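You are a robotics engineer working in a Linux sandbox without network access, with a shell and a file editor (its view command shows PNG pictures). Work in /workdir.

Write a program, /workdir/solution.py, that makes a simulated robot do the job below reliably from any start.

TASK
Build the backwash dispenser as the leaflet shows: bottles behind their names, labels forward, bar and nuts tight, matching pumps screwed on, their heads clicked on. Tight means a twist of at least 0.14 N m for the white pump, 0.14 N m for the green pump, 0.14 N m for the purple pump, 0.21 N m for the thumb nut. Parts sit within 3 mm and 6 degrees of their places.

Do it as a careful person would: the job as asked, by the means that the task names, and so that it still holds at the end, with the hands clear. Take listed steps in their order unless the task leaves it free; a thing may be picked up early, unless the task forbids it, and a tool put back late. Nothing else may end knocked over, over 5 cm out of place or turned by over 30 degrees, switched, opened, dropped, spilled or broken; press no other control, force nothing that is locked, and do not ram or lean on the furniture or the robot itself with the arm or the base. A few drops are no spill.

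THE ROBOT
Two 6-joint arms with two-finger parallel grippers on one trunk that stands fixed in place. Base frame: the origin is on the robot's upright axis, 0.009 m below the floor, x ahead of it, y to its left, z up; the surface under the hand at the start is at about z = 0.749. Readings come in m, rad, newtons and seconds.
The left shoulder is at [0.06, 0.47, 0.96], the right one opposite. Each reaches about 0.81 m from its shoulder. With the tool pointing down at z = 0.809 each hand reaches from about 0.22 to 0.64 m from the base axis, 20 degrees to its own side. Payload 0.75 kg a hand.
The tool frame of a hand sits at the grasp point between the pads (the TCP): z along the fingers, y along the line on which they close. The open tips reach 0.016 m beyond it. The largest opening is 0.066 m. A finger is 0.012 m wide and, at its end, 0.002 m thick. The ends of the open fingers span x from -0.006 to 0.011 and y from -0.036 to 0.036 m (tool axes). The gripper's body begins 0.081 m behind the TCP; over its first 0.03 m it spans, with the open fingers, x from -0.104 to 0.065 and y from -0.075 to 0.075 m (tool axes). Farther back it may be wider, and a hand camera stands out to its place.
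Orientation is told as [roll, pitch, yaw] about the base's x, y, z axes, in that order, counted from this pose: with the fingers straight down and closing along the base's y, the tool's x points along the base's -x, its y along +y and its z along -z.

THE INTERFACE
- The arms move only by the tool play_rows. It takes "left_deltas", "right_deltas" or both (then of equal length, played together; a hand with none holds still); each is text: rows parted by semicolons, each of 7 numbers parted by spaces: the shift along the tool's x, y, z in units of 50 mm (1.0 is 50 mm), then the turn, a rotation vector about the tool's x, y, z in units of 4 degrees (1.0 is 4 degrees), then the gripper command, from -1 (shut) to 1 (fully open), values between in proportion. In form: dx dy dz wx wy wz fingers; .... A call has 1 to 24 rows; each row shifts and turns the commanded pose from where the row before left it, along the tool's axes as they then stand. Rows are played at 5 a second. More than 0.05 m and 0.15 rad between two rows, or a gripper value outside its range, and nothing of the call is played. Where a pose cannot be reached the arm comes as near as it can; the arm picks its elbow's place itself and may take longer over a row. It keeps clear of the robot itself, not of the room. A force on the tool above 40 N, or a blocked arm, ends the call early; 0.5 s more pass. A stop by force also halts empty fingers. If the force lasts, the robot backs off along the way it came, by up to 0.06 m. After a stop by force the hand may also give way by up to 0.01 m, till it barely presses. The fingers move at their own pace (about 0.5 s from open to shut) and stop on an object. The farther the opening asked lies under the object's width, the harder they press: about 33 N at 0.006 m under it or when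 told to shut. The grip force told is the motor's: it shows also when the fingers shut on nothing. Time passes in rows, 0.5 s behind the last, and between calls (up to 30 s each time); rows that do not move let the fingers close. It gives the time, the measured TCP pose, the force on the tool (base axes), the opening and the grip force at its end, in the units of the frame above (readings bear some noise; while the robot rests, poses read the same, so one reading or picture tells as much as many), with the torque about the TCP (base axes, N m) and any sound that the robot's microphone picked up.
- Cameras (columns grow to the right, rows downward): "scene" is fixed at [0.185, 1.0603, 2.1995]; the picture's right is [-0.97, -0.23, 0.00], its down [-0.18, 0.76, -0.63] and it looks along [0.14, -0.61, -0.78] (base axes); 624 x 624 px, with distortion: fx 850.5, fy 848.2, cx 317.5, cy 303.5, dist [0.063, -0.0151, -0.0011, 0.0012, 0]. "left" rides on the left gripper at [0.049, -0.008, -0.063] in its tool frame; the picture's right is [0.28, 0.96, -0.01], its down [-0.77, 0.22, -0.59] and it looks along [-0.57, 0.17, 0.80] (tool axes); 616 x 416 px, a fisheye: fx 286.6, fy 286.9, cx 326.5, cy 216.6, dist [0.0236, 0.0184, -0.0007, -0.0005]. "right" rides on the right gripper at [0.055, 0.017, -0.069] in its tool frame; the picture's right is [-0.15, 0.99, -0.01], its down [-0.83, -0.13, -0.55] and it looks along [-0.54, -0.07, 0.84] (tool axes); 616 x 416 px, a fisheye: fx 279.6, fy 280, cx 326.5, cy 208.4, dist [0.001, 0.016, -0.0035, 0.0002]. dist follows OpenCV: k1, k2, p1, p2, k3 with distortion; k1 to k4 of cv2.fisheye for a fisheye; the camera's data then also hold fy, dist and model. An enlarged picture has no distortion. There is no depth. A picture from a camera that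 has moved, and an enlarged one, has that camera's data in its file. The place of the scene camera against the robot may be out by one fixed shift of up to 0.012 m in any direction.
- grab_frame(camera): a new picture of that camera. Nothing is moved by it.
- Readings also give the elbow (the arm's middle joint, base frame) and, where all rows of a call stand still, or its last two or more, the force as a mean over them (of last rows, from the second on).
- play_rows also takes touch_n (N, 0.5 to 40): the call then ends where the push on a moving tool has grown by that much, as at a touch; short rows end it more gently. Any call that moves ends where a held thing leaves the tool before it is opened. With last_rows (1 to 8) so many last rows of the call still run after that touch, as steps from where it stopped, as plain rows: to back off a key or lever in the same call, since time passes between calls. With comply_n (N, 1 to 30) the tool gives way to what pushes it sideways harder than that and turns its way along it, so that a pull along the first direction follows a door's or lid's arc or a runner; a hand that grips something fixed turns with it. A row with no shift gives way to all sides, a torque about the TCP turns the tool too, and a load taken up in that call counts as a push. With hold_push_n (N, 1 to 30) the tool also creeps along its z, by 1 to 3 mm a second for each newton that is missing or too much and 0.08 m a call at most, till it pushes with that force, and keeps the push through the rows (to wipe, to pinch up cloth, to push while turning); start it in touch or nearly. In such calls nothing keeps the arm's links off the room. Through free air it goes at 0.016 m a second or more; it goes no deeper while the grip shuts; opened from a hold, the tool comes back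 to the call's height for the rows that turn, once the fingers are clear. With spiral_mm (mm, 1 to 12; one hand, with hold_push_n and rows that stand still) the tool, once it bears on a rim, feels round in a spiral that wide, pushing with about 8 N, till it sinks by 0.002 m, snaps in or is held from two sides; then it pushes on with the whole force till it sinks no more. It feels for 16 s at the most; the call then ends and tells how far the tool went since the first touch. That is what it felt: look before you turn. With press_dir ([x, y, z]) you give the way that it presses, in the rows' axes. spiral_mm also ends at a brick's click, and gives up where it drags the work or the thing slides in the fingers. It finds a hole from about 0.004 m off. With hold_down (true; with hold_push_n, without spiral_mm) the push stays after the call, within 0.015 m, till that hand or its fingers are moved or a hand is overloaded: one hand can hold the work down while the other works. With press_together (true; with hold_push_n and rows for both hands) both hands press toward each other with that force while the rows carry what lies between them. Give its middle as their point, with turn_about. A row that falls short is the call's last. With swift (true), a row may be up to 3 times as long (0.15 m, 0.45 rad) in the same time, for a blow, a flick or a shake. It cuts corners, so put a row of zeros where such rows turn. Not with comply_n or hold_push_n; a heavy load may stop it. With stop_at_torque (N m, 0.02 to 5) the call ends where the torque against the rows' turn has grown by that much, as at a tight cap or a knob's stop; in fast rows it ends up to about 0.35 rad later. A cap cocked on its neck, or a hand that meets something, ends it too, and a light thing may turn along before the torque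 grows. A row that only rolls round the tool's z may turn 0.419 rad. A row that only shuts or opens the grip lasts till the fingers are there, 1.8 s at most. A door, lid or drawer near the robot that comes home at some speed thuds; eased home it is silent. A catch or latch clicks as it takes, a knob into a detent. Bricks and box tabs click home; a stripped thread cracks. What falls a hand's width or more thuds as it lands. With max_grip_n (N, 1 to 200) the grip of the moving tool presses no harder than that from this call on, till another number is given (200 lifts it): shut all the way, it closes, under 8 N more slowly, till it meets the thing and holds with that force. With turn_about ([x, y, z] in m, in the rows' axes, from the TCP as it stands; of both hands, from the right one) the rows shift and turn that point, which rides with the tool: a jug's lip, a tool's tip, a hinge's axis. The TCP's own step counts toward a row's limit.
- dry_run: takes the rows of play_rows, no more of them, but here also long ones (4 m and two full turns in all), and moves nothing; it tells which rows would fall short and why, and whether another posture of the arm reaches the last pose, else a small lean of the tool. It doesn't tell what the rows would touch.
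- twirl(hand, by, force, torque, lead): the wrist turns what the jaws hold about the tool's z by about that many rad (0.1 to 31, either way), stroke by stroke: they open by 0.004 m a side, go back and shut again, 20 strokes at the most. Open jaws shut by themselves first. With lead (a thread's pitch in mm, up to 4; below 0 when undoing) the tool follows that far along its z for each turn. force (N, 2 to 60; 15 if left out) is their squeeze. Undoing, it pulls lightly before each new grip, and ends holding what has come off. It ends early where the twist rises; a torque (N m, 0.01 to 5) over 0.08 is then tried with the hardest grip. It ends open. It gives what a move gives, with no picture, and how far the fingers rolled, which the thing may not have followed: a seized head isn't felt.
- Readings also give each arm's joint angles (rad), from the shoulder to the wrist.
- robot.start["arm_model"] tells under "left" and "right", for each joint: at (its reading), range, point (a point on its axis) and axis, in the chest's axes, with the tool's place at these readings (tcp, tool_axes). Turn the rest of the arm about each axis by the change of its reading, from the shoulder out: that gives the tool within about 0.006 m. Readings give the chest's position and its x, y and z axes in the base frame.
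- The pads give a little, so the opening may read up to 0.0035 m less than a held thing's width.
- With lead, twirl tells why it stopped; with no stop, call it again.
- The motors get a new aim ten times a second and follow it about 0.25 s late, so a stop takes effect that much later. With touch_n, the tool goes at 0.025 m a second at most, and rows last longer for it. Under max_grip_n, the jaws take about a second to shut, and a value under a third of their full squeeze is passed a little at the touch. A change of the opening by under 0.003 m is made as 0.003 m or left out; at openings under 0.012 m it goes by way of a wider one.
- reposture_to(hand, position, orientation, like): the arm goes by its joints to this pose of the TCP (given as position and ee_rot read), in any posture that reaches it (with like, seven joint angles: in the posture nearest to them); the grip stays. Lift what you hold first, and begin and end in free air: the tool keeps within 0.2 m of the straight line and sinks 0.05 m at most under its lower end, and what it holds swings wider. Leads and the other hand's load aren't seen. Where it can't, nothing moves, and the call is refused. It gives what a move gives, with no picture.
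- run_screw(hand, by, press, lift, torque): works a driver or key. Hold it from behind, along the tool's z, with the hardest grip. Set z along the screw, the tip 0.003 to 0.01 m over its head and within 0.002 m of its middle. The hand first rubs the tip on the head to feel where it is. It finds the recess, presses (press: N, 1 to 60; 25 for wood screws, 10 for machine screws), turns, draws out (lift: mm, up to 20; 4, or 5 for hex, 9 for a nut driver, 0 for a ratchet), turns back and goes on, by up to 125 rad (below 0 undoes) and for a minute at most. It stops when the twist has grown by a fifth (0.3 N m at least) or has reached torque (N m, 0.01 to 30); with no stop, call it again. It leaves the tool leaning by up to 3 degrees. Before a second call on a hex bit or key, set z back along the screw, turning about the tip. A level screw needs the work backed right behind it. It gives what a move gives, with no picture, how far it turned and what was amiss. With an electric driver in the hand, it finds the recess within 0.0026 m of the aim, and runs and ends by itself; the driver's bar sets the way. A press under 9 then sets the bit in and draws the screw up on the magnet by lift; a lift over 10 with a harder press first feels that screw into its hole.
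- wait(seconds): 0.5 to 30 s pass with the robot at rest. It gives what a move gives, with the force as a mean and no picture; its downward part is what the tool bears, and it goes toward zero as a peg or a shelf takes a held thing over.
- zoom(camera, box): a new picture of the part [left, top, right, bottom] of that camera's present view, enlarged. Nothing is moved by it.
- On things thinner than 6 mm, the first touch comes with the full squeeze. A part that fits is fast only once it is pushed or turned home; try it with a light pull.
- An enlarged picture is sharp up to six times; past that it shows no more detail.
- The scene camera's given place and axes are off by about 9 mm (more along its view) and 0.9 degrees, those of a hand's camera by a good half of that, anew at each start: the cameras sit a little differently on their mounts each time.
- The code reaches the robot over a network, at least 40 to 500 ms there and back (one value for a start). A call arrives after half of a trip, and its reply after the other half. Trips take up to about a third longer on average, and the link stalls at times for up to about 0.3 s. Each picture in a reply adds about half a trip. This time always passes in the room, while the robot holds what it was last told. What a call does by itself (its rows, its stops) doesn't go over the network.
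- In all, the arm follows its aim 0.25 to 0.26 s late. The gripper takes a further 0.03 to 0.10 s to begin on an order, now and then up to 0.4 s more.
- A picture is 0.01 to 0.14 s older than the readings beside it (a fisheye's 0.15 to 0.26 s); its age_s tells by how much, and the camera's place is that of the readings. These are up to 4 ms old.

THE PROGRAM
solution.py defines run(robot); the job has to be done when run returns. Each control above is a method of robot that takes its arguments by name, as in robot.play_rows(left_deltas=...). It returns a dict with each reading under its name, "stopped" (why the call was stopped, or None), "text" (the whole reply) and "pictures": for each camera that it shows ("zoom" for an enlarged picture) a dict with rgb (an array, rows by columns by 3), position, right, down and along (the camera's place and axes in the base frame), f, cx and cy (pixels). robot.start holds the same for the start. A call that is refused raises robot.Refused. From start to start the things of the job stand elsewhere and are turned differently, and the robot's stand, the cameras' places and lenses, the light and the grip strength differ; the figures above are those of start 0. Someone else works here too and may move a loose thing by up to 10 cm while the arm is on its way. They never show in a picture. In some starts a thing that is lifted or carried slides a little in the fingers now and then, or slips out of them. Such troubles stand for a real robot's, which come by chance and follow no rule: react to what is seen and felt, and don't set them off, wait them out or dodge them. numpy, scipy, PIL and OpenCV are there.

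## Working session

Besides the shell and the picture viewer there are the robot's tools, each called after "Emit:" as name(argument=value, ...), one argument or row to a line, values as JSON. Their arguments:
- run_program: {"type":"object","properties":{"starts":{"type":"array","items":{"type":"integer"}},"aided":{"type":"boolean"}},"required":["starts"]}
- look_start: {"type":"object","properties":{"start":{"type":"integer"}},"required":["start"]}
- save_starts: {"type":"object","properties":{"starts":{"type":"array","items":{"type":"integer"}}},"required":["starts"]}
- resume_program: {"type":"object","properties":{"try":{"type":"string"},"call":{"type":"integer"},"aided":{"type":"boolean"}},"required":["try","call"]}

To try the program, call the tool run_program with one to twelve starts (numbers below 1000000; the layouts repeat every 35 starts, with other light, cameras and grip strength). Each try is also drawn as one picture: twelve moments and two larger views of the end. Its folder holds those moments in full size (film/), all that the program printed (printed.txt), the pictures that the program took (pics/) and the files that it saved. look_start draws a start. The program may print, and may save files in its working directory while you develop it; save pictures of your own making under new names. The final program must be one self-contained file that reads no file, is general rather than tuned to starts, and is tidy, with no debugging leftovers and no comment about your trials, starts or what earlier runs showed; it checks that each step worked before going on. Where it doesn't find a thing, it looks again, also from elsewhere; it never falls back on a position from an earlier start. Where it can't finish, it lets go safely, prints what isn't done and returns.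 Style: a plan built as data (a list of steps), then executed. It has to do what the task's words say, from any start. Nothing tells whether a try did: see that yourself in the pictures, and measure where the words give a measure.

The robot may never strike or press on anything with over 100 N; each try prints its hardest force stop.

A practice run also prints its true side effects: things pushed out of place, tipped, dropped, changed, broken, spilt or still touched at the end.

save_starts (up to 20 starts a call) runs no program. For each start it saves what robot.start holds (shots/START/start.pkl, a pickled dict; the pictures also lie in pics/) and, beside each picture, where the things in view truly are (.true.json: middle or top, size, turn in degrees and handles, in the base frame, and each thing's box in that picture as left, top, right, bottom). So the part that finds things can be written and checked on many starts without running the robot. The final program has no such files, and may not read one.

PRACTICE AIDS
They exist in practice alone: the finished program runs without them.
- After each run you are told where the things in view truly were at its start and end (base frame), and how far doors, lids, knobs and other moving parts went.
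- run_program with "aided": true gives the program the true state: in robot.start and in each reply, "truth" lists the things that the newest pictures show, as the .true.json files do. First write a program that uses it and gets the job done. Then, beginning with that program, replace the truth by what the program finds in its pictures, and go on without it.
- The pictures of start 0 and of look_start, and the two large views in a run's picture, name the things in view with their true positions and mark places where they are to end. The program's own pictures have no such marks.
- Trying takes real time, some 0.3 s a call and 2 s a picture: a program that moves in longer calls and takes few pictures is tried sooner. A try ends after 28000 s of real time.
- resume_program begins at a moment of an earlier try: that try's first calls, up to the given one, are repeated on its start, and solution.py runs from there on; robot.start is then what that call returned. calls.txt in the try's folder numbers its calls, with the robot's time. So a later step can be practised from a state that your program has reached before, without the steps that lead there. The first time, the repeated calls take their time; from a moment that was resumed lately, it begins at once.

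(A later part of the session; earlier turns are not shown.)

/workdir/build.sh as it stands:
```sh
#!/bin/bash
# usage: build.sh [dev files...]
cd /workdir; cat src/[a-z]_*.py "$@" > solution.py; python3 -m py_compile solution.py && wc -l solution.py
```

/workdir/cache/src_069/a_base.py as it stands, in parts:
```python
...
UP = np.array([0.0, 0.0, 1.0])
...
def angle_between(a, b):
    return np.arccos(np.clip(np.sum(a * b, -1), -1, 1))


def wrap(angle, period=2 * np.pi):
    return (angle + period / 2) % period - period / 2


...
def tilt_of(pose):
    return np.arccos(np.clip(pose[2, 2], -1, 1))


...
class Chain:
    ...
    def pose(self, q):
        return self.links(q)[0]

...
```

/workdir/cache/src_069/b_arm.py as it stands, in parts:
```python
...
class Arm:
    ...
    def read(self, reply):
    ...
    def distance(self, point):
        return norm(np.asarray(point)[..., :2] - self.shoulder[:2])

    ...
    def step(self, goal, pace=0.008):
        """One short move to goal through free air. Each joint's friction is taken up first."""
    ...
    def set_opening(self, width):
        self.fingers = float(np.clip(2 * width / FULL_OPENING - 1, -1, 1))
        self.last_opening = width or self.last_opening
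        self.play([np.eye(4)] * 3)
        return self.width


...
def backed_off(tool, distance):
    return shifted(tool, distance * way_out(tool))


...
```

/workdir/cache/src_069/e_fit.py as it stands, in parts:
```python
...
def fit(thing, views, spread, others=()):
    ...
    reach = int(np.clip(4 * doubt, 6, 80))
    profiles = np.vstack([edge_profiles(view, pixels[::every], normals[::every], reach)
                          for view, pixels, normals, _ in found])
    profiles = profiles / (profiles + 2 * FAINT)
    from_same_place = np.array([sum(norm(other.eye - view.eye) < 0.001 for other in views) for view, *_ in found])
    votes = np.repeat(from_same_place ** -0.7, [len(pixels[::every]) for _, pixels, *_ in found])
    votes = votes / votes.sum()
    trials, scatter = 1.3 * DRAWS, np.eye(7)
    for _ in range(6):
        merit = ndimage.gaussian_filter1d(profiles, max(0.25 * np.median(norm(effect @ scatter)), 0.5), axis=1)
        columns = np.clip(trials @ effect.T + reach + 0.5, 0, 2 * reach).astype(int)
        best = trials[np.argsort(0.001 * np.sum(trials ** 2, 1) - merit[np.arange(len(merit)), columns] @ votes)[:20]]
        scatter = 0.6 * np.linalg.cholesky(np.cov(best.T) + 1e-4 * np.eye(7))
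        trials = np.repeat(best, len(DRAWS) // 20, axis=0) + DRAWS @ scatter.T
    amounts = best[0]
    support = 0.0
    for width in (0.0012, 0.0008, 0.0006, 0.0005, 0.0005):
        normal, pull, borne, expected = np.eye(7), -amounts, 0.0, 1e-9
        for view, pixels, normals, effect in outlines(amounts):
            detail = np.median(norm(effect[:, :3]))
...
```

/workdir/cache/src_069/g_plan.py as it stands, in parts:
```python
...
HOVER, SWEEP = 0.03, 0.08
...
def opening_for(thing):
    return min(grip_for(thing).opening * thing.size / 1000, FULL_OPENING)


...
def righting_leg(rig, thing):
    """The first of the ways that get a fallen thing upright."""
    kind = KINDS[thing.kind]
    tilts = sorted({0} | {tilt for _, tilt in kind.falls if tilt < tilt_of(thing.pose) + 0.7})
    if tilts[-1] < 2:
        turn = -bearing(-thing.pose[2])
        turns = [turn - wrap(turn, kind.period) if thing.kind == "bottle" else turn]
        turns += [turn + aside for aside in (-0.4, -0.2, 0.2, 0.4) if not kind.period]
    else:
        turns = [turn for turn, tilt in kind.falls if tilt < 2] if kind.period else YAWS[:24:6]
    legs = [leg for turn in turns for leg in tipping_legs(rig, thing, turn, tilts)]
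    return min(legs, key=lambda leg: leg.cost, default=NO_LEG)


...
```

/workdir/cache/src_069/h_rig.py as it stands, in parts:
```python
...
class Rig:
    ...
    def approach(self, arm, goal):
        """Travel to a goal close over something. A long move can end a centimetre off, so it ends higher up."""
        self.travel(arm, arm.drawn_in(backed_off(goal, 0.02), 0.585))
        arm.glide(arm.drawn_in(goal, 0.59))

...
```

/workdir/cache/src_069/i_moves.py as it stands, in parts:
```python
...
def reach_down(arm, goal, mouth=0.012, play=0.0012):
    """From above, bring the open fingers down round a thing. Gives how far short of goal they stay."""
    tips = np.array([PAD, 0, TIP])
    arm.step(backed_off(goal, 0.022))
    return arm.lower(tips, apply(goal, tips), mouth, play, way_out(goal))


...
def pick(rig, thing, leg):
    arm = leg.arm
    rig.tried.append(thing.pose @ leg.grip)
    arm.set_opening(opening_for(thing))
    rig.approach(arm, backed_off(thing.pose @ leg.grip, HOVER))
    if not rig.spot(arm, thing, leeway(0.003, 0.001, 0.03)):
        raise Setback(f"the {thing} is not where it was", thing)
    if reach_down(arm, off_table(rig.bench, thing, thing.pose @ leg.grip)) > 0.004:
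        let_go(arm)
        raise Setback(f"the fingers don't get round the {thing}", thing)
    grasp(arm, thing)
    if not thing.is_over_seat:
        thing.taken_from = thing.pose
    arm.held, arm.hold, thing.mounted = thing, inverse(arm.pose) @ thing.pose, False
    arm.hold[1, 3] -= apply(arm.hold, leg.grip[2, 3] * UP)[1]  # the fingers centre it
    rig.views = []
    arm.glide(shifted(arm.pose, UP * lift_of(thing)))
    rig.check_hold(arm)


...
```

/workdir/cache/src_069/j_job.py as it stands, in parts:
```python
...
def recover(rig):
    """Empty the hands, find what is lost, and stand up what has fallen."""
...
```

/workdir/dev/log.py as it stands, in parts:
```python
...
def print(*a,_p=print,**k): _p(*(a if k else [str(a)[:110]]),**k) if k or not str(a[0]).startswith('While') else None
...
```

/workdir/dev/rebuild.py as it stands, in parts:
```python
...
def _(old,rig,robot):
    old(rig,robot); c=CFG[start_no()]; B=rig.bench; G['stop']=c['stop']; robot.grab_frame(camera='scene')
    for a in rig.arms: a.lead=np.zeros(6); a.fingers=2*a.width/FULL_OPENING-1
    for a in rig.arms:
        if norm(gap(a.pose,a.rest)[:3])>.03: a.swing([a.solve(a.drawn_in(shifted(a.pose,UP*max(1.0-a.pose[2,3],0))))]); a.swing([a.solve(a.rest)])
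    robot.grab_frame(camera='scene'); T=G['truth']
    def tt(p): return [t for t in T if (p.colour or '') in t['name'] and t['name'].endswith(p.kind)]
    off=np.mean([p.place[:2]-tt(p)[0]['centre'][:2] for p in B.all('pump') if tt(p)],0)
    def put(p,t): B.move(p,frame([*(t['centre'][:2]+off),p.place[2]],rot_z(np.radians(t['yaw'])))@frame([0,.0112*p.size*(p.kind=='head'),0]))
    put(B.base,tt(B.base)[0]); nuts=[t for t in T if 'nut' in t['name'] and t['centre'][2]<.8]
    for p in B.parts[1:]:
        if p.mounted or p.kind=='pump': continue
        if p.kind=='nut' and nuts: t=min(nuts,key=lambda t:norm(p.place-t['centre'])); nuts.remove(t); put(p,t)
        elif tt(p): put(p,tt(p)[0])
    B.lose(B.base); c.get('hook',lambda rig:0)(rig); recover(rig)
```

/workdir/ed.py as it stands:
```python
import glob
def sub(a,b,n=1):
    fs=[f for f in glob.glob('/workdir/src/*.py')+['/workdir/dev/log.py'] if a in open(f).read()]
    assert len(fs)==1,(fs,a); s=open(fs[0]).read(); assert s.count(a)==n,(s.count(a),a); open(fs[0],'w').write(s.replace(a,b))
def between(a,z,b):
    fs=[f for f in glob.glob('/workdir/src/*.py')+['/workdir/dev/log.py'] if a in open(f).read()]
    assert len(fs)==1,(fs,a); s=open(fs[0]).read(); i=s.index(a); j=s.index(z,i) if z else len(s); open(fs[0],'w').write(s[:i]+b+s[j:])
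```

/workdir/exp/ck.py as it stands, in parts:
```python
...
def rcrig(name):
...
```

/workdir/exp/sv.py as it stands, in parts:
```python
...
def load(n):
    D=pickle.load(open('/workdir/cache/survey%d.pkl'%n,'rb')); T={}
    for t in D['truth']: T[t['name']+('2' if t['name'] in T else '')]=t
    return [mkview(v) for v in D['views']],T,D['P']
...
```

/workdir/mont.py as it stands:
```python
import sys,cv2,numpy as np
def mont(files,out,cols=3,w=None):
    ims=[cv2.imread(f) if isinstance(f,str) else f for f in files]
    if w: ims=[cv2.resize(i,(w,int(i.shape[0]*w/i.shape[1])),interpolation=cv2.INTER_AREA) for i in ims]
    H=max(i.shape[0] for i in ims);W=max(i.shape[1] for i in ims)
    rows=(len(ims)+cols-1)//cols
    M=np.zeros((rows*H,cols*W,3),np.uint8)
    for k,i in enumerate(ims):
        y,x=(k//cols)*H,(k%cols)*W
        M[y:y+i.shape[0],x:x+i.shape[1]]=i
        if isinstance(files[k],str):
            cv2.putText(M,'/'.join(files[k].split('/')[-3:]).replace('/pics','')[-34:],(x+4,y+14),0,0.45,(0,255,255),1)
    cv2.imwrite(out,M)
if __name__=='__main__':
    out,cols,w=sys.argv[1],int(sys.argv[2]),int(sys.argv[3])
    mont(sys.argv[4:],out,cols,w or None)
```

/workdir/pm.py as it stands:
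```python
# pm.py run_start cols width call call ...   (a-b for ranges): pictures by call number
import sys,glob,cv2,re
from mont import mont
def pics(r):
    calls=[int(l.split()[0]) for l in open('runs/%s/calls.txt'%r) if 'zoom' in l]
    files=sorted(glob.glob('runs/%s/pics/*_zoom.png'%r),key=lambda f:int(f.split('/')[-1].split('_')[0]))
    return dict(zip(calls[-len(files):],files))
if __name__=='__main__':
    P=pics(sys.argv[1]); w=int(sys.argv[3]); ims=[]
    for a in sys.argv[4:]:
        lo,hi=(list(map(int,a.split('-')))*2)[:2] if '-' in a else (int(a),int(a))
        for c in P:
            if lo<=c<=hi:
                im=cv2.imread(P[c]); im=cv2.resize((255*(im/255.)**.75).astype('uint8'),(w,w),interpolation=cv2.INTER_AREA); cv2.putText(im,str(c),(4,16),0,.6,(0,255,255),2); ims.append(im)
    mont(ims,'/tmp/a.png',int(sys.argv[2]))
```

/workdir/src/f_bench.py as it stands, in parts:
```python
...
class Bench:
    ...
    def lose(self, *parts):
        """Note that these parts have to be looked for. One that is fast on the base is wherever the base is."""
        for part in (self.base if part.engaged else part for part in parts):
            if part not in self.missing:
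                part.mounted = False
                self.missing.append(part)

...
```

```bash
cd /workdir && cat > /tmp/e.py <<'E'
from ed import *
sub('''        turns = [turn - wrap(turn, kind.period) if thing.kind == "bottle" else turn]
        turns += [turn + aside for aside in (-0.4, -0.2, 0.2, 0.4) if not kind.period]
''','''        turn -= wrap(turn, kind.period) if thing.kind == "bottle" else 0
        turns = [turn + aside for aside in (0, -0.2, 0.2, -0.4, 0.4)[:{"head": 1, "bottle": 3}.get(thing.kind)]]
''')
E
PYTHONPATH=. python3 /tmp/e.py; ./build.sh dev/log.py dev/rebuild.py; head -5 exp/sv.py | cut -c1-200; cat > /tmp/t.py <<'E'
exec(open('/workdir/exp/ck.py').read())
np.set_printoptions(precision=2)
for f in sorted(glob.glob('/workdir/cache/rc/*_rl.pkl')):
    D=pickle.load(open(f,'rb'))
    if D['parts'][D['part']]['kind'] not in('bottle','bar'): continue
    rig,views,D=rcrig(f); B=rig.bench; t=B.parts[D['part']]
    l=righting_leg(rig,t)
    if l.arm: T=t.pose@l.grip; print(f[18:-7],t,'%.2f'%l.cost,'r%.3f'%l.arm.distance(t.middle),'lean %.2f side %.2f'%(angle_between(T[:3,2],-UP),T[2,1]),'goal tilt %.1f'%tilt_of(l.goal))
    else: print(f[18:-7],t,'none')
E
python3 /tmp/t.py
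```

```text
2984 solution.py
import glob
exec(''.join(open(f).read() for f in sorted(glob.glob('/workdir/src/[a-z]_*.py'))))
import pickle,sys,time; sys.path.insert(0,'/workdir')
from mont import mont
np.set_printoptions(precision=2,suppress=True,linewidth=200)
049_10_263 white bottle 6.76 r0.393 lean 0.02 side 0.00 goal tilt 1.6
049_10_298 white bottle 1.69 r0.355 lean 0.78 side 0.00 goal tilt 0.0
049_10_526 green bottle 6.75 r0.400 lean 0.02 side -0.02 goal tilt 1.6
049_10_564 green bottle 1.71 r0.317 lean 0.76 side 0.00 goal tilt 0.0
049_27_751 purple bottle 2.57 r0.590 lean 0.78 side -0.02 goal tilt 0.0
049_5_523 purple bottle 2.02 r0.472 lean 0.77 side -0.01 goal tilt 0.0
050_13_340 white bottle inf r0.651 lean 1.57 side 0.00 goal tilt 0.0
050_13_370 white bottle inf r0.652 lean 1.57 side 0.00 goal tilt 0.0
050_13_396 white bottle inf r0.651 lean 1.57 side 0.00 goal tilt 0.0
050_13_422 white bottle inf r0.651 lean 1.57 side 0.00 goal tilt 0.0
050_13_448 white bottle inf r0.652 lean 1.57 side 0.00 goal tilt 0.0
050_13_474 white bottle inf r0.651 lean 1.57 side 0.00 goal tilt 0.0
050_13_500 white bottle inf r0.651 lean 1.57 side 0.00 goal tilt 0.0
050_15_794 white bottle 12.50 r0.524 lean 0.33 side 0.19 goal tilt 1.6
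050_15_820 white bottle 12.21 r0.524 lean 0.33 side 0.19 goal tilt 1.6
050_15_846 white bottle 12.13 r0.524 lean 0.33 side 0.19 goal tilt 1.6
050_15_872 white bottle 12.42 r0.523 lean 0.33 side 0.19 goal tilt 1.6
050_15_898 white bottle 12.25 r0.524 lean 0.33 side 0.19 goal tilt 1.6
050_15_924 white bottle 12.23 r0.524 lean 0.33 side 0.19 goal tilt 1.6
050_15_950 white bottle 12.69 r0.523 lean 0.33 side 0.19 goal tilt 1.6
050_1_366 white bottle 3.51 r0.618 lean 0.75 side 0.20 goal tilt 0.0
050_1_396 white bottle 3.51 r0.618 lean 0.65 side 0.20 goal tilt 0.0
050_1_422 white bottle 3.52 r0.619 lean 0.65 side 0.20 goal tilt 0.0
050_1_448 white bottle 3.51 r0.618 lean 0.75 side 0.20 goal tilt 0.0
050_1_474 white bottle 3.51 r0.619 lean 0.65 side 0.20 goal tilt 0.0
050_1_500 white bottle 3.52 r0.618 lean 0.65 side 0.20 goal tilt 0.0
050_1_526 white bottle 3.51 r0.618 lean 0.75 side 0.20 goal tilt 0.0
050_31_457 purple bottle 3.76 r0.365 lean 0.47 side -0.01 goal tilt 0.0
050_4_597 purple bottle 4.17 r0.353 lean 0.49 side 0.19 goal tilt 0.0
050_4_633 purple bottle 1.78 r0.394 lean 0.83 side 0.00 goal tilt 0.0
050_8_660 green bottle 2.80 r0.508 lean 0.55 side 0.03 goal tilt 0.0
051_13_304 white bottle 2.46 r0.609 lean 0.51 side 0.00 goal tilt 0.0
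051_1_333 white bottle 2.05 r0.580 lean 0.63 side -0.00 goal tilt 0.0
051_4_562 purple bottle 7.41 r0.207 lean 0.14 side 0.00 goal tilt 1.6
051_4_598 purple bottle 1.94 r0.424 lean 0.83 side 0.00 goal tilt 0.0
052_106_435 green bottle 4.60 r0.405 lean 0.50 side 0.20 goal tilt 0.0
052_106_470 green bottle 1.82 r0.370 lean 0.78 side 0.00 goal tilt 0.0
057_141_329 white bottle 2.83 r0.513 lean 0.46 side 0.00 goal tilt 0.0
057_141_475 white bottle 1.75 r0.392 lean 0.81 side -0.01 goal tilt 0.0
073_183_119 white bottle 10.21 r0.653 lean 0.56 side 0.21 goal tilt 1.6
```

```bash
cd /workdir && python3 - <<'E'
s=open('dev/rebuild.py').read()
s=s.replace("(rig); recover(rig)","""(rig)
    for _ in range(6):
        try: return recover(rig)
        except Setback as e: B.lose(*e.lost)""")
open('dev/rebuild.py','w').write(s)
E
./build.sh dev/log.py dev/rebuild.py
```

```text
2987 solution.py
```

Emit:
resume_program(
  try="069_start183",
  call=379,
  aided=true,
)

```text
start 183: the program ran to its end; ended at 1601 s after 566 calls; force stops 0; side effects: none; picture: runs/074_start183/film.png
truly, at the start (base frame, m): dispenser base middle [0.574, -0.104, 0.814], turned 80.0 degrees; white shampoo bottle middle [0.639, 0.249, 0.812], turned -42.0 degrees; green conditioner bottle middle [0.486, 0.232, 0.812], turned 148.0 degrees; purple toner bottle middle [0.54, 0.136, 0.812], turned -111.0 degrees; locking bar middle [0.4, 0.135, 0.763], turned 99.0 degrees; white pump middle [0.62, -0.465, 0.83], turned 10.0 degrees; white pump head middle [0.422, -0.391, 0.76], turned -121.0 degrees; green pump middle [0.634, -0.333, 0.83], turned 143.0 degrees; green pump head middle [0.539, -0.346, 0.76], turned 113.0 degrees; purple pump middle [0.627, -0.399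, 0.83], turned -150.0 degrees; purple pump head middle [0.426, -0.464, 0.76], turned 105.0 degrees; thumb nut middle [0.457, -0.312, 0.756], turned -101.0 degrees; thumb nut middle [0.374, -0.224, 0.756], turned -86.0 degrees; bar rest middle [0.404, 0.132, 0.754], turned -67.0 degrees; pump stand middle [0.627, -0.399, 0.802], turned -96.0 degrees
truly, at the end (base frame, m): dispenser base middle [0.465, -0.366, 0.814], turned 71.0 degrees; white shampoo bottle middle [0.44, -0.442, 0.825], turned 71.0 degrees; green conditioner bottle middle [0.486, 0.232, 0.812], turned 148.0 degrees; purple toner bottle middle [0.54, 0.136, 0.812], turned -111.0 degrees; locking bar middle [0.4, 0.135, 0.763], turned 99.0 degrees; white pump middle [0.62, -0.465, 0.83], turned 10.0 degrees; white pump head middle [0.357, -0.116, 0.76], turned -134.0 degrees; green pump middle [0.634, -0.333, 0.83], turned 143.0 degrees; green pump head middle [0.366, -0.038, 0.76], turned 166.0 degrees; purple pump middle [0.627, -0.399, 0.83], turned -150.0 degrees; purple pump head middle [0.4, -0.165, 0.76], turned 134.0 degrees; thumb nut middle [0.416, -0.099, 0.756], turned -70.0 degrees; thumb nut middle [0.374, -0.224, 0.756], turned -86.0 degrees
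```

```bash
cd /workdir && W=170 N=60 ./lg 074 183 0 2000 'search#|EXC|STEP|pick|SWEEP|tow|seated|!!|grasp|fit.*white bottle'
```

```text
109 fit#5 white bottle 0.05 NO [0. 1.1 0. 0. 0. 3.2] [641.4 248.1 801.4] y-42.8 t0.0 T[687 299 777] y-43 t90
117 search#14 white bottle [686.4 287.3 779.3] v18 0.55 [651. 249.4 780.7] y-61.2 t90.0 T[687 299 777] y-43 t90 11s
117 pick white bottle left lean 0.6 cost 10.2 r 0.63->0.45 to [510. 450. 783.5] y180.0 t90.0
123 fit#15 white bottle 0.60 [2.7 -0.9 -0.9 -0. -0. 0.9] [653.7 248.6 779.8] y-61.1 t90.0 T[688 298 778] y-43 t90
129 EXC in recover Setback the fingers don't get round the white bottle
155 fit#20 white bottle 0.61 [-1.4 1. -0.4 0. 0. -1.2] [652.3 249.5 779.5] y-61.2 t90.0 T[688 299 777] y-43 t90
155 pick white bottle left lean 0.6 cost 10.4 r 0.63->0.45 to [510. 450. 783.5] y180.0 t90.0
160 fit#29 white bottle 0.04 NO [0.3 -0.7 0.2 0. 0. -27.5] [652.6 248.8 779.6] y-62.8 t90.0 T[696 256 777] y-46 t90
160 EXC in recover Setback the white bottle is not where it was
186 fit#34 white bottle 0.08 NO [4.4 -10.3 0.5 0. 0. -51.6] [656.7 239.2 779.9] y-64.2 t90.0 T[687 269 777] y-40 t90
197 search#43 white bottle [685. 257.6 780.7] v18 0.47 [653.7 217.6 778.3] y4.2 t88.6 T[687 269 777] y-40 t90 9s
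210 search#44 white bottle [311.1 500.4 779.1] v22 -0.27 [255.8 473.6 809.8] y-92.1 t58.3 T[687 269 777] y-40 t90 2s
221 search#45 white bottle [662. 268. 779.3] v26 -0.10 [677.9 283.3 809.6] y159.3 t73.5 T[687 269 777] y-40 t90 4s
231 search#46 white bottle [706. -692. 799.3] v30 0.08 [713.4 -725.5 795.1] y91.9 t33.1 T[687 269 777] y-40 t90 3s
241 search#47 white bottle [670. -496. 903.3] v34 -0.70 [674.9 -491.7 917.4] y-114.6 t98.4 T[687 269 777] y-40 t90 4s
241 SWEEP white bottle left [680.8 189.8 790.7] [0. 80. 0.]
273 EXC in recover Setback no grip got at the white bottle where it was
299 fit#52 white bottle 0.04 NO [-1.7 -2.4 0.9 -0. 0. 3.7] [651.9 215.2 779.1] y4.4 t88.6 T[704 344 777] y-42 t90
309 search#61 white bottle [703.3 332.5 779.3] v18 0.48 [669.8 295.1 778.] y22.8 t88.8 T[704 344 777] y-42 t90 10s
316 search#62 white bottle [674. 332. 775.3] v22 -0.43 [706.7 318. 868.5] y-116.6 t159.4 T[704 344 777] y-42 t90 4s
316 pick white bottle left lean 0.6 cost 10.3 r 0.63->0.45 to [510. 450. 783.5] y180.0 t90.0
323 fit#63 white bottle 0.61 [0.3 -1.4 -0.3 0. 0. 3.4] [670.1 293.7 777.7] y23.0 t88.8 T[704 344 777] y-42 t90
334 grasp w56.1 g25 [706.7 337.1 779.5] T[703 345 780] y-43 t90
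337 fit#64 white bottle 0.66 ALT15(0.57) [0.2 0.4 4.1 -69.8 -57.6 -17.9] [671.1 295.5 814.7] y-35.3 t89.2 T[706 345 814] y-43 t89
341 fit#65 white bottle 0.79 ALT1(0.77) [-0.1 0.3 -0.6 4.2 -8.6 -0.6] [511.3 451.7 823.4] y179.1 t89.8 T[502 516 822] y1 t90
354 fit#66 white bottle 0.37 NO [1.1 -1.1 -2.2 0. -0. 1.7] [511.8 449.3 781.4] y179.8 t90.0 T[502 516 777] y0 t90
354 EXC in recover Setback the white bottle didn't stay where it was put
380 fit#71 white bottle 0.49 NO [-4.8 -2.5 -0.9 -0. 0. -3.] [505.9 447.9 782.6] y179.6 t90.0 T[501 515 777] y-1 t90
406 fit#80 white bottle 0.48 [-5.9 0.4 -2.6 0. 0. -34.8] [504.9 450.9 780.9] y177.7 t90.0 T[501 515 777] y-1 t90
406 pick white bottle left lean 0.8 cost 2.2 r 0.45->0.37 to [430. 410. 751.3] y146.5 t0.0
411 fit#81 white bottle 0.23 NO [0.6 -4.7 4.2 0. -0. -9.6] [505.4 446.1 785.2] y177.2 t90.0 T[506 514 781] y-1 t90
411 EXC in recover Setback the white bottle is not where it was
437 fit#86 white bottle 0.48 NO [-0.6 -8.2 -0.5 0. 0. 10.8] [504.2 442.7 780.4] y178.4 t90.0 T[499 508 777] y0 t90
445 search#95 white bottle [508.6 494.5 778.8] v18 0.58 [507.6 442.3 779.6] y179.2 t89.1 T[499 508 777] y0 t90 7s
445 pick white bottle left lean 0.8 cost 2.2 r 0.45->0.46 to [510. 370. 751.3] y-22.5 t0.0
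451 fit#96 white bottle 0.63 [0.1 0.2 -2.3 0. 0. 2.4] [507.7 442.4 777.3] y179.3 t89.1 T[499 508 777] y0 t90
463 grasp w54.7 g25 [509.2 512.1 780.3] T[499 508 777] y0 t90
466 fit#97 white bottle 0.70 [-1. 0.4 0.8 -7.2 -5.1 -1.6] [507.9 443.8 810.4] y179.3 t89.3 T[499 508 810] y0 t90
471 fit#98 white bottle 0.67 ALT16(0.64) [0.7 -2. -0.2 -11.7 -11.3 83.9] [510.4 368.3 791.1] y-18.1 t1.1 T[501 374 851] y158 t1
485 fit#99 white bottle 0.53 [-0.3 -0.4 1.3 0. 0. 7.1] [510.7 368.8 752.6] y-21.8 t0.0 T[502 374 812] y158 t0
513 fit#104 white bottle 0.69 [-0.1 2.2 -1.6 0. 0. -3.4] [510.6 371. 751.] y-22.0 t0.0 T[502 374 812] y158 t0
521 STEP 2 bring the base within reach cpu125
521 STEP 3 read the names on the base cpu129
529 STEP 4 stand the white bottle behind its name cpu129
529 pick white bottle left lean 0.7 cost 3.2 r 0.46->0.68 to [495. -50. 751.3] y-142.5 t0.0
536 fit#113 white bottle 0.84 [0.1 -1. 0.8 0. 0. -0.4] [510.8 369.9 751.8] y158.0 t0.0 T[502 374 812] y158 t0
547 grasp w24.5 g25 [512.6 372.3 874.6] T[503 373 812] y158 t1
550 fit#114 white bottle 0.78 ALT7(0.77) [-0.5 -0.8 0.3 -4.7 8.5 3.1] [511.6 367.4 783.1] y158.3 t0.7 T[504 372 844] y158 t0
554 fit#115 white bottle 0.78 [-0.4 0.2 -0.2 1.9 3.8 -5.5] [495.6 -52.7 789.9] y-142.8 t0.1 T[490 -50 851] y-143 t0
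568 fit#116 white bottle 0.77 [-1.1 0.4 1.2 0. 0. 1.8] [495.7 -51.4 752.5] y-142.1 t0.0 T[490 -49 812] y-142 t0
568 pick white bottle right lean 0.5 cost 0.7 r 0.60->0.38 to [442.4 -443.4 763.1] y70.9 t0.0
577 fit#117 white bottle 0.76 [1.1 2. -1.6 0. 0. -3.5] [496.8 -49.3 750.9] y-142.3 t0.0 T[490 -49 812] y-142 t0
592 grasp w24.1 g25 [496.6 -50. 875.7] T[491 -49 812] y-142 t0
595 fit#118 white bottle 0.71 [-0.7 -0.5 -0.2 1.2 3.8 -3.1] [496. -51. 782.9] y-142.7 t0.3 T[490 -50 845] y-142 t1
600 fit#120 white bottle 0.81 [0.2 0.1 0.4 -6.1 -0.2 -0.2] [548.2 -467.3 921.] y70.8 t0.2 T[547 -466 982] y71 t0
610 fit#123 white bottle 0.82 [-0.1 -0.1 -0.1 0.5 0.7 -4.6] [440.7 -443.6 814.1] y70.5 t0.2 T[439 -443 875] y71 t0
635 fit#125 white bottle 0.87 [-0.3 0.9 0.4 8.2 -4.2 -7.7] [442.3 -443.2 764.6] y70.6 t0.3 T[440 -442 825] y71 t0
635 seated white bottle True [0.9 0.3 -0.1 -5.8 1.1 -4.1]
```

```bash
cd /workdir && sed -n '/^def backed_off/,/^$/p;/^def way_out/,/^$/p' src/*.py; sed -n '/    def step/,/    def set_opening/p' src/b_arm.py | head -120
```

```text
def way_out(tool):
    """The steepest way up that doesn't move the fingers toward what is between them."""
    return unit(UP - tool[:3, 1] * tool[2, 1])

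def backed_off(tool, distance):
    return shifted(tool, distance * way_out(tool))

    def step(self, goal, pace=0.008):
        """One short move to goal through free air. Each joint's friction is taken up first."""
        target = self.chain.solve(inverse(self.foot()) @ goal, self.q + self.errors[:6])
        if target is None:
            return False
        turn = target - self.errors[:6] - self.q
        take_up = np.sign(turn) * np.maximum(0.85 * self.stick - np.sign(turn) * self.lead, 0)
        twist = gap(self.pose, goal)
        count = int(max(norm(twist[:3]) / pace, norm(twist[3:]) / 0.1)) + 1
        return self.command([take_up + turn * k / count for k in range(count + 1)])

    def glide(self, goal):
        """A straight move to goal, in steps that each make up for the errors of the last."""
        start = self.pose
        twist = gap(start, goal)
        count = int(norm(twist[:3]) / 0.03) + 1
        for k in range(count):
            if not any(self.step(nudged(start, twist * (k + 1) / count)) for _ in range(2)):
                raise Setback("the hand can't go on")

    def nudge(self, key, shift):
        """A fine shift of the key point, which is given in the tool's frame.

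        Rows that don't turn the tool are followed best, so this finds the one that, after friction, gives the shift.
        """
        tool, jacobian = self.chain.jacobian(self.q)
        by_joints = jacobian[:3] - skew(tool[:3, :3] @ key) @ jacobian[3:]
        by_shift = np.linalg.inv(self.chain.jacobian(self.q + self.lead)[1])[:, :3]
        asked, stick = np.zeros(3), 0.8 * self.stick
        for _ in range(40):
            lead = self.lead + by_shift @ asked
            free = lead - np.clip(lead, np.minimum(-stick, self.lead), np.maximum(stick, self.lead))
            asked += 0.5 * (shift - by_joints @ free) - 0.02 * asked
        return self.slide(asked)

    def lower(self, key, target, mouth, play, line=UP):
        """Bring the key point down on target, and give the height above it at which it arrives or is held up.

        From the height mouth down, the way is narrow: there the key point has to be within play of the line.
        """
        unmet, waits, slant = 0.0, 0, line[:2] / line[2]
        off = target - apply(self.pose, key)
        for _ in range(70):
            over = -off[2] - mouth
            if off[2] > -0.0005 or self.force[2] > 10 or unmet > (0.012 if over > 0.005 else 0.006):
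                break
            drop = np.clip(0.35 * over, 0.0015, 0.008) if over > -0.003 else min(0.003, 0.0005 - off[2])
            aside = off[:2] - slant * off[2]
            if 0 < over < 0.004 and norm(aside) > play and waits < 6:
                drop, waits = 0.0002, waits + 1
            self.nudge(key, np.append(0.8 * aside - slant * drop, -drop))
            before, off = off, target - apply(self.pose, key)
            sunk = off[2] - before[2]
            unmet = max(unmet + drop - 2 * max(sunk, 0.0), 0.0)
        return -off[2]

    def feel_down(self, key):
        """Press down lightly and feel round for a hole. Gives how far the key point sinks."""
        before = apply(self.pose, key)
        self.play([np.eye(4)] * 4, hold_push_n=8, spiral_mm=4, press_dir=(-self.pose[2, :3]).tolist())
        self.lead = np.zeros(6)
        return (before - apply(self.pose, key))[2]

    def slide(self, shift, pace=0.003, **options):
        """Shift the command without turning it."""
        before = self.q
        tool, jacobian = self.chain.jacobian(self.q + self.lead)
        count = int(norm(shift) / pace) + 1
        done = self.play([frame(shift @ tool[:3, :3] / count)] * count, **options)
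        self.lead = done * self.lead_after(np.linalg.inv(jacobian)[:, :3] @ shift, self.q - before)
        return done

    def set_opening(self, width):
```

```bash
cd /workdir && cat > /tmp/e.py <<'E'
from ed import *
sub('''    arm.step(backed_off(goal, 0.022))
''','''    arm.step(backed_off(goal, mouth + 0.01))
''')
sub('''    arm = leg.arm
    rig.tried.append(thing.pose @ leg.grip)
    arm.set_opening(opening_for(thing))
    rig.approach(arm, backed_off(thing.pose @ leg.grip, HOVER))
''','''    arm, mouth = leg.arm, 0.038 if thing.kind == "bottle" and thing.has_fallen else 0.012
    rig.tried.append(thing.pose @ leg.grip)
    arm.set_opening(opening_for(thing))
    rig.approach(arm, backed_off(thing.pose @ leg.grip, mouth + 0.018))
''')
sub('''thing.pose @ leg.grip)) > 0.004:''','''thing.pose @ leg.grip), mouth) > 0.004:''')
E
PYTHONPATH=. python3 /tmp/e.py; grep -n "reach_down(" src/*.py | cut -c1-140; grep -c . runs/069_start186/calls.txt; python3 - <<'E'
import re
for s in (186,188):
    L=[l.split() for l in open('/workdir/runs/069_start%d/calls.txt'%s)]
    print(s,[int(l[0]) for l in L if l[-1]=='zoom' and int(l[0])>80][:150])
E
```

```text
src/i_moves.py:9:def reach_down(arm, goal, mouth=0.012, play=0.0012):
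src/i_moves.py:43:    if reach_down(arm, off_table(rig.bench, thing, thing.pose @ leg.grip), mouth) > 0.004:
src/i_moves.py:172:        reach_down(arm, base.pose @ grip)
src/i_moves.py:196:    if reach_down(arm, start) < 0.004:
src/i_moves.py:343:        reach_down(arm, across_spout(arm, head, 0.009), play=0.0005)
src/i_moves.py:377:    reach_down(arm, grip)
1631
186 [87, 89, 102, 108, 123, 126, 138, 143, 180, 181, 186, 226, 227, 229, 237, 243, 259, 263, 279, 286, 304, 307, 308, 316, 317, 342, 343, 348, 355, 371, 376, 377, 386, 387, 414, 415, 417, 425, 441, 444, 445, 451, 452, 476, 477, 481, 485, 501, 505, 506, 513, 514, 523, 524, 543, 544, 545, 546, 555, 571, 573, 574, 578, 579, 593, 598, 702, 704, 706, 708, 713, 715, 717, 719, 722, 723, 724, 725, 726, 727, 732, 768, 769, 770, 772, 779, 794, 798, 799, 803, 804, 823, 832, 914, 915, 916, 918, 921, 923, 925, 927, 932, 934, 936, 938, 941, 942, 943, 944, 945, 946, 948, 950, 952, 954, 958, 960, 962, 964, 967, 968, 969, 970, 971, 972, 974, 976, 978, 980, 984, 986, 988, 990, 993, 994, 995, 996, 997, 998, 1003, 1032, 1033, 1034, 1036, 1044, 1063, 1067, 1068, 1073, 1074]
188 [87, 101, 103, 115, 120, 153, 154, 159, 210, 211, 218, 246, 247, 251, 257, 271, 273, 274, 283, 284, 296, 297, 315, 316, 335, 336, 354, 355, 376, 377, 396, 397, 418, 419, 443, 444, 449, 465, 468, 470, 472, 474, 479, 481, 483, 485, 488, 489, 490, 491, 492, 493, 498, 515, 517, 518, 528, 529, 554, 555, 557, 563, 578, 582, 583, 592, 593, 624, 625, 627, 633, 648, 652, 653, 663, 664, 687, 688, 695, 702, 716, 720, 721, 728, 729, 737, 738, 759, 760, 761, 762, 771, 787, 789, 790, 794, 795, 815, 820, 945, 946, 947, 949, 955, 970, 974, 975, 979, 980, 1002, 1011, 1130, 1131, 1132, 1134, 1142, 1160, 1164, 1165, 1170, 1171, 1187, 1197, 1239, 1240, 1241, 1243, 1253, 1269, 1273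, 1274, 1279, 1280, 1296, 1301, 1336, 1337, 1338, 1340, 1346, 1363, 1365, 1366, 1372, 1373, 1388, 1394, 1429, 1430, 1431]
```

View /workdir/runs/069_start186/film.png

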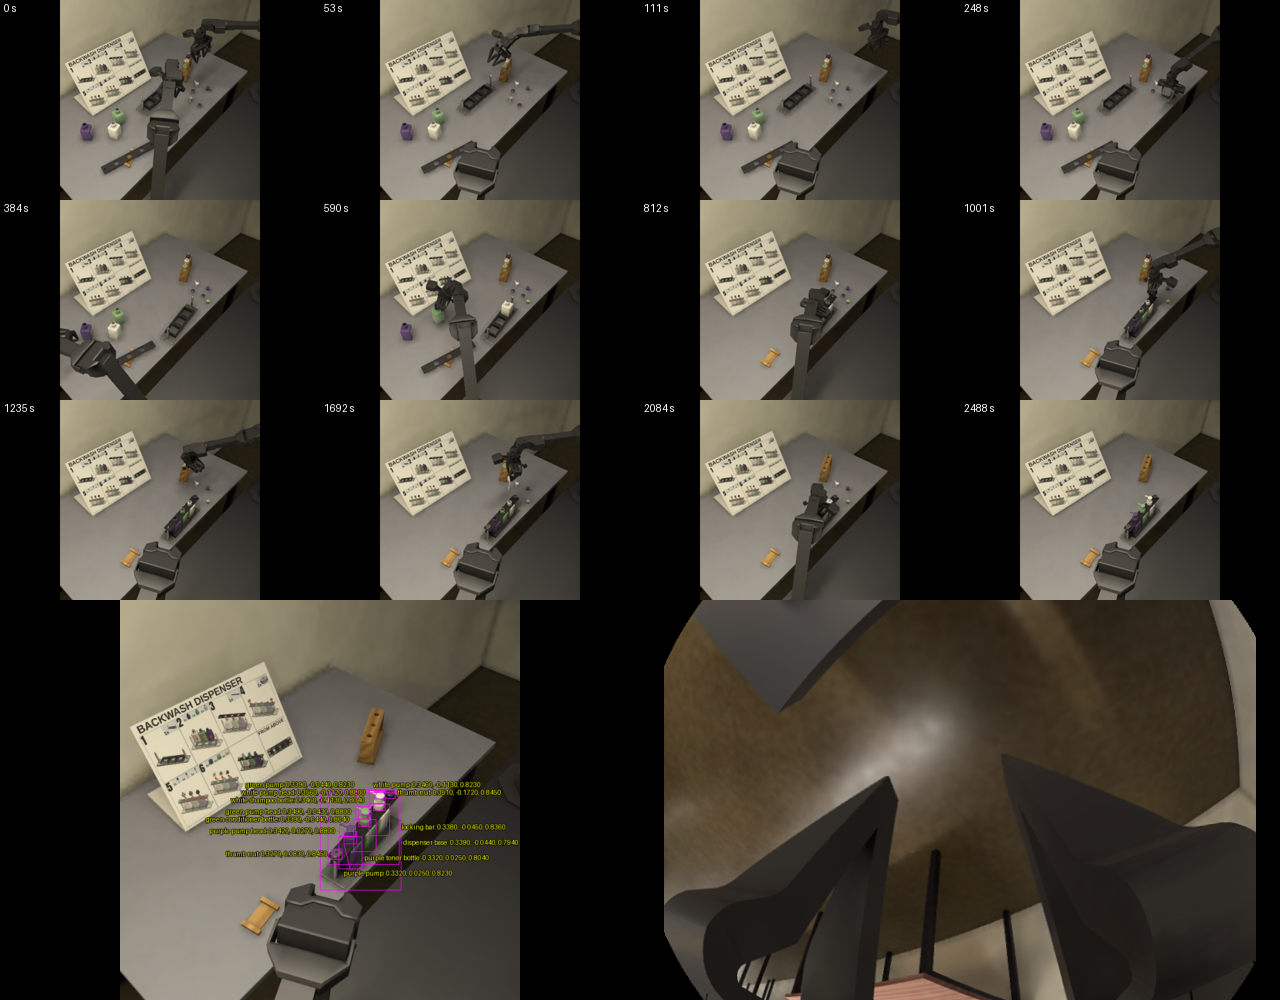

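```bash
cd /workdir && python3 pm.py 069_start186 7 200 593-598 732-772 823-918 1003-1036 && cp /tmp/a.png /tmp/b.png && python3 pm.py 069_start188 7 200 273-444 515-557; sed -n 598,702p runs/069_start186/calls.txt | awk '{printf "%s:%.1f%s ",$1,$2-p,($4=="play_rows"?"":$4);p=$2}'
```

```text
598:894.2zoom 599:1.5 600:1.2 601:0.9 602:1.0 603:0.9 604:0.9 605:1.0 606:0.9 607:1.0 608:1.1 609:1.0 610:1.5 611:6.8 612:1.3 613:3.2 614:1.3 615:1.2 616:1.5 617:5.5 618:1.6 619:3.2 620:1.0 621:1.5 622:7.6 623:1.3 624:3.3 625:1.1 626:1.1 627:1.0 628:1.5 629:6.8 630:1.5 631:3.2 632:1.1 633:1.2 634:0.9 635:1.2 636:1.5 637:7.1 638:1.6 639:3.1 640:1.0 641:0.9 642:1.0 643:1.1 644:1.6 645:9.1 646:1.5 647:3.2 648:1.3 649:1.2 650:0.9 651:2.0 652:5.5 653:1.6 654:3.2 655:1.1 656:1.2 657:0.9 658:1.6 659:5.5 660:1.6 661:3.1 662:1.4 663:1.1 664:1.0 665:1.0 666:1.5 667:2.8 668:0.9 669:1.6 670:1.5 671:1.4 672:1.1 673:1.1 674:1.6 675:2.3 676:0.9 677:1.0 678:1.6 679:1.6 680:1.3 681:1.9 682:1.4 683:0.9 684:1.6 685:2.0 686:1.0 687:0.9 688:1.0 689:1.5 690:1.2 691:1.3 692:1.1 693:1.0 694:1.5 695:1.6 696:1.5 697:1.6 698:5.6 699:5.0 700:5.5 701:1.6 702:0.2zoom 
```

View /tmp/b.png

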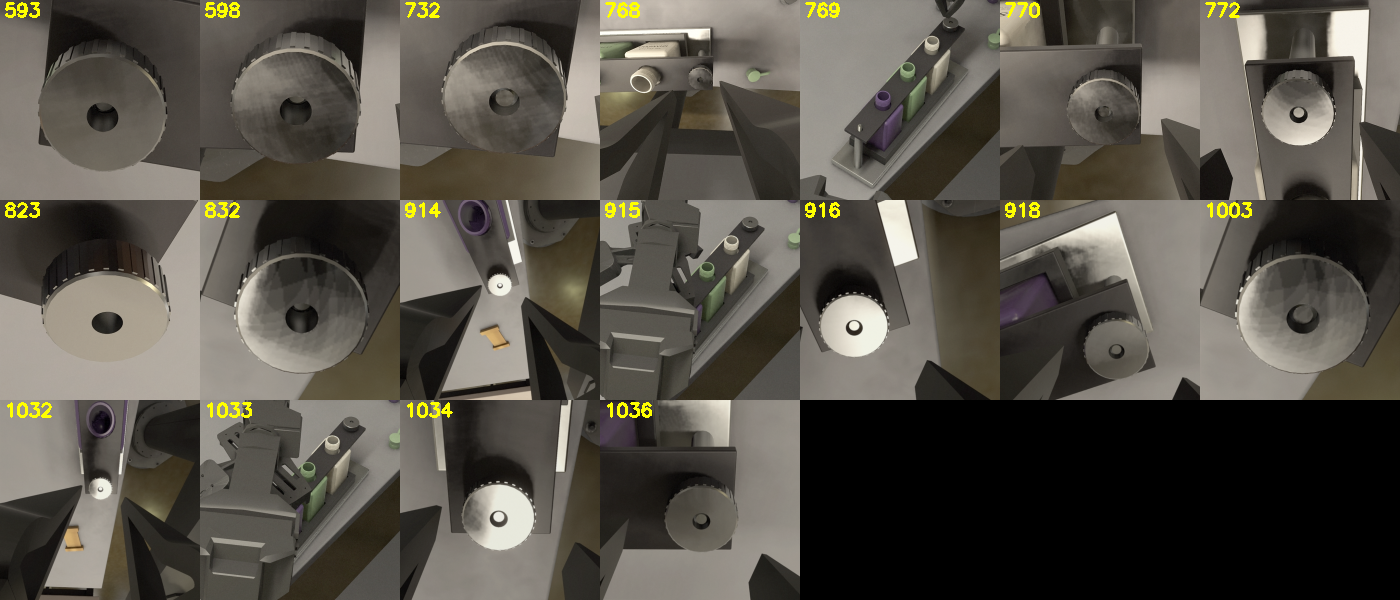

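View /tmp/a.png

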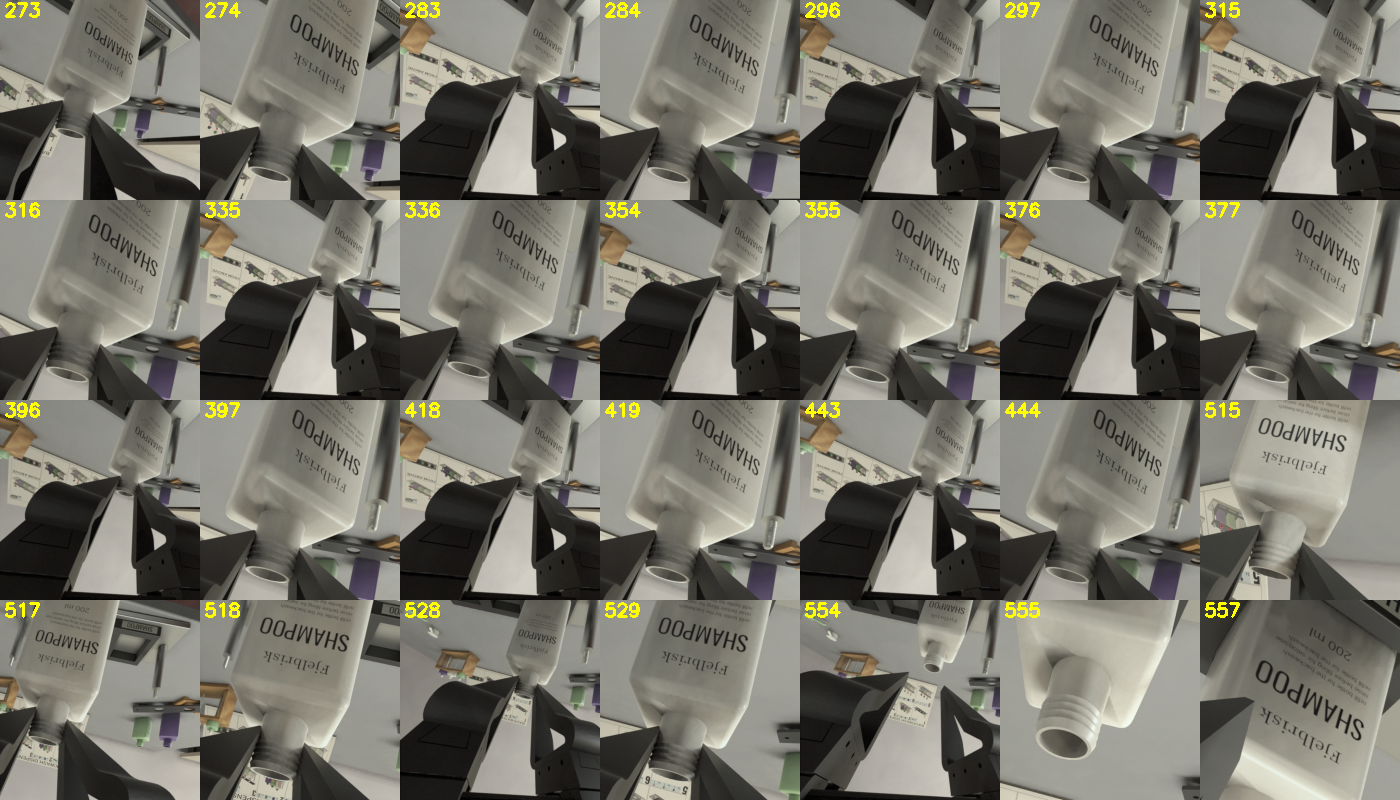

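```bash
cd /workdir && ./build.sh && python3 exp/undef.py | grep UNDEF; awk 'length>120' solution.py; ./build.sh dev/log.py
```

```text
2762 solution.py
2959 solution.py
```

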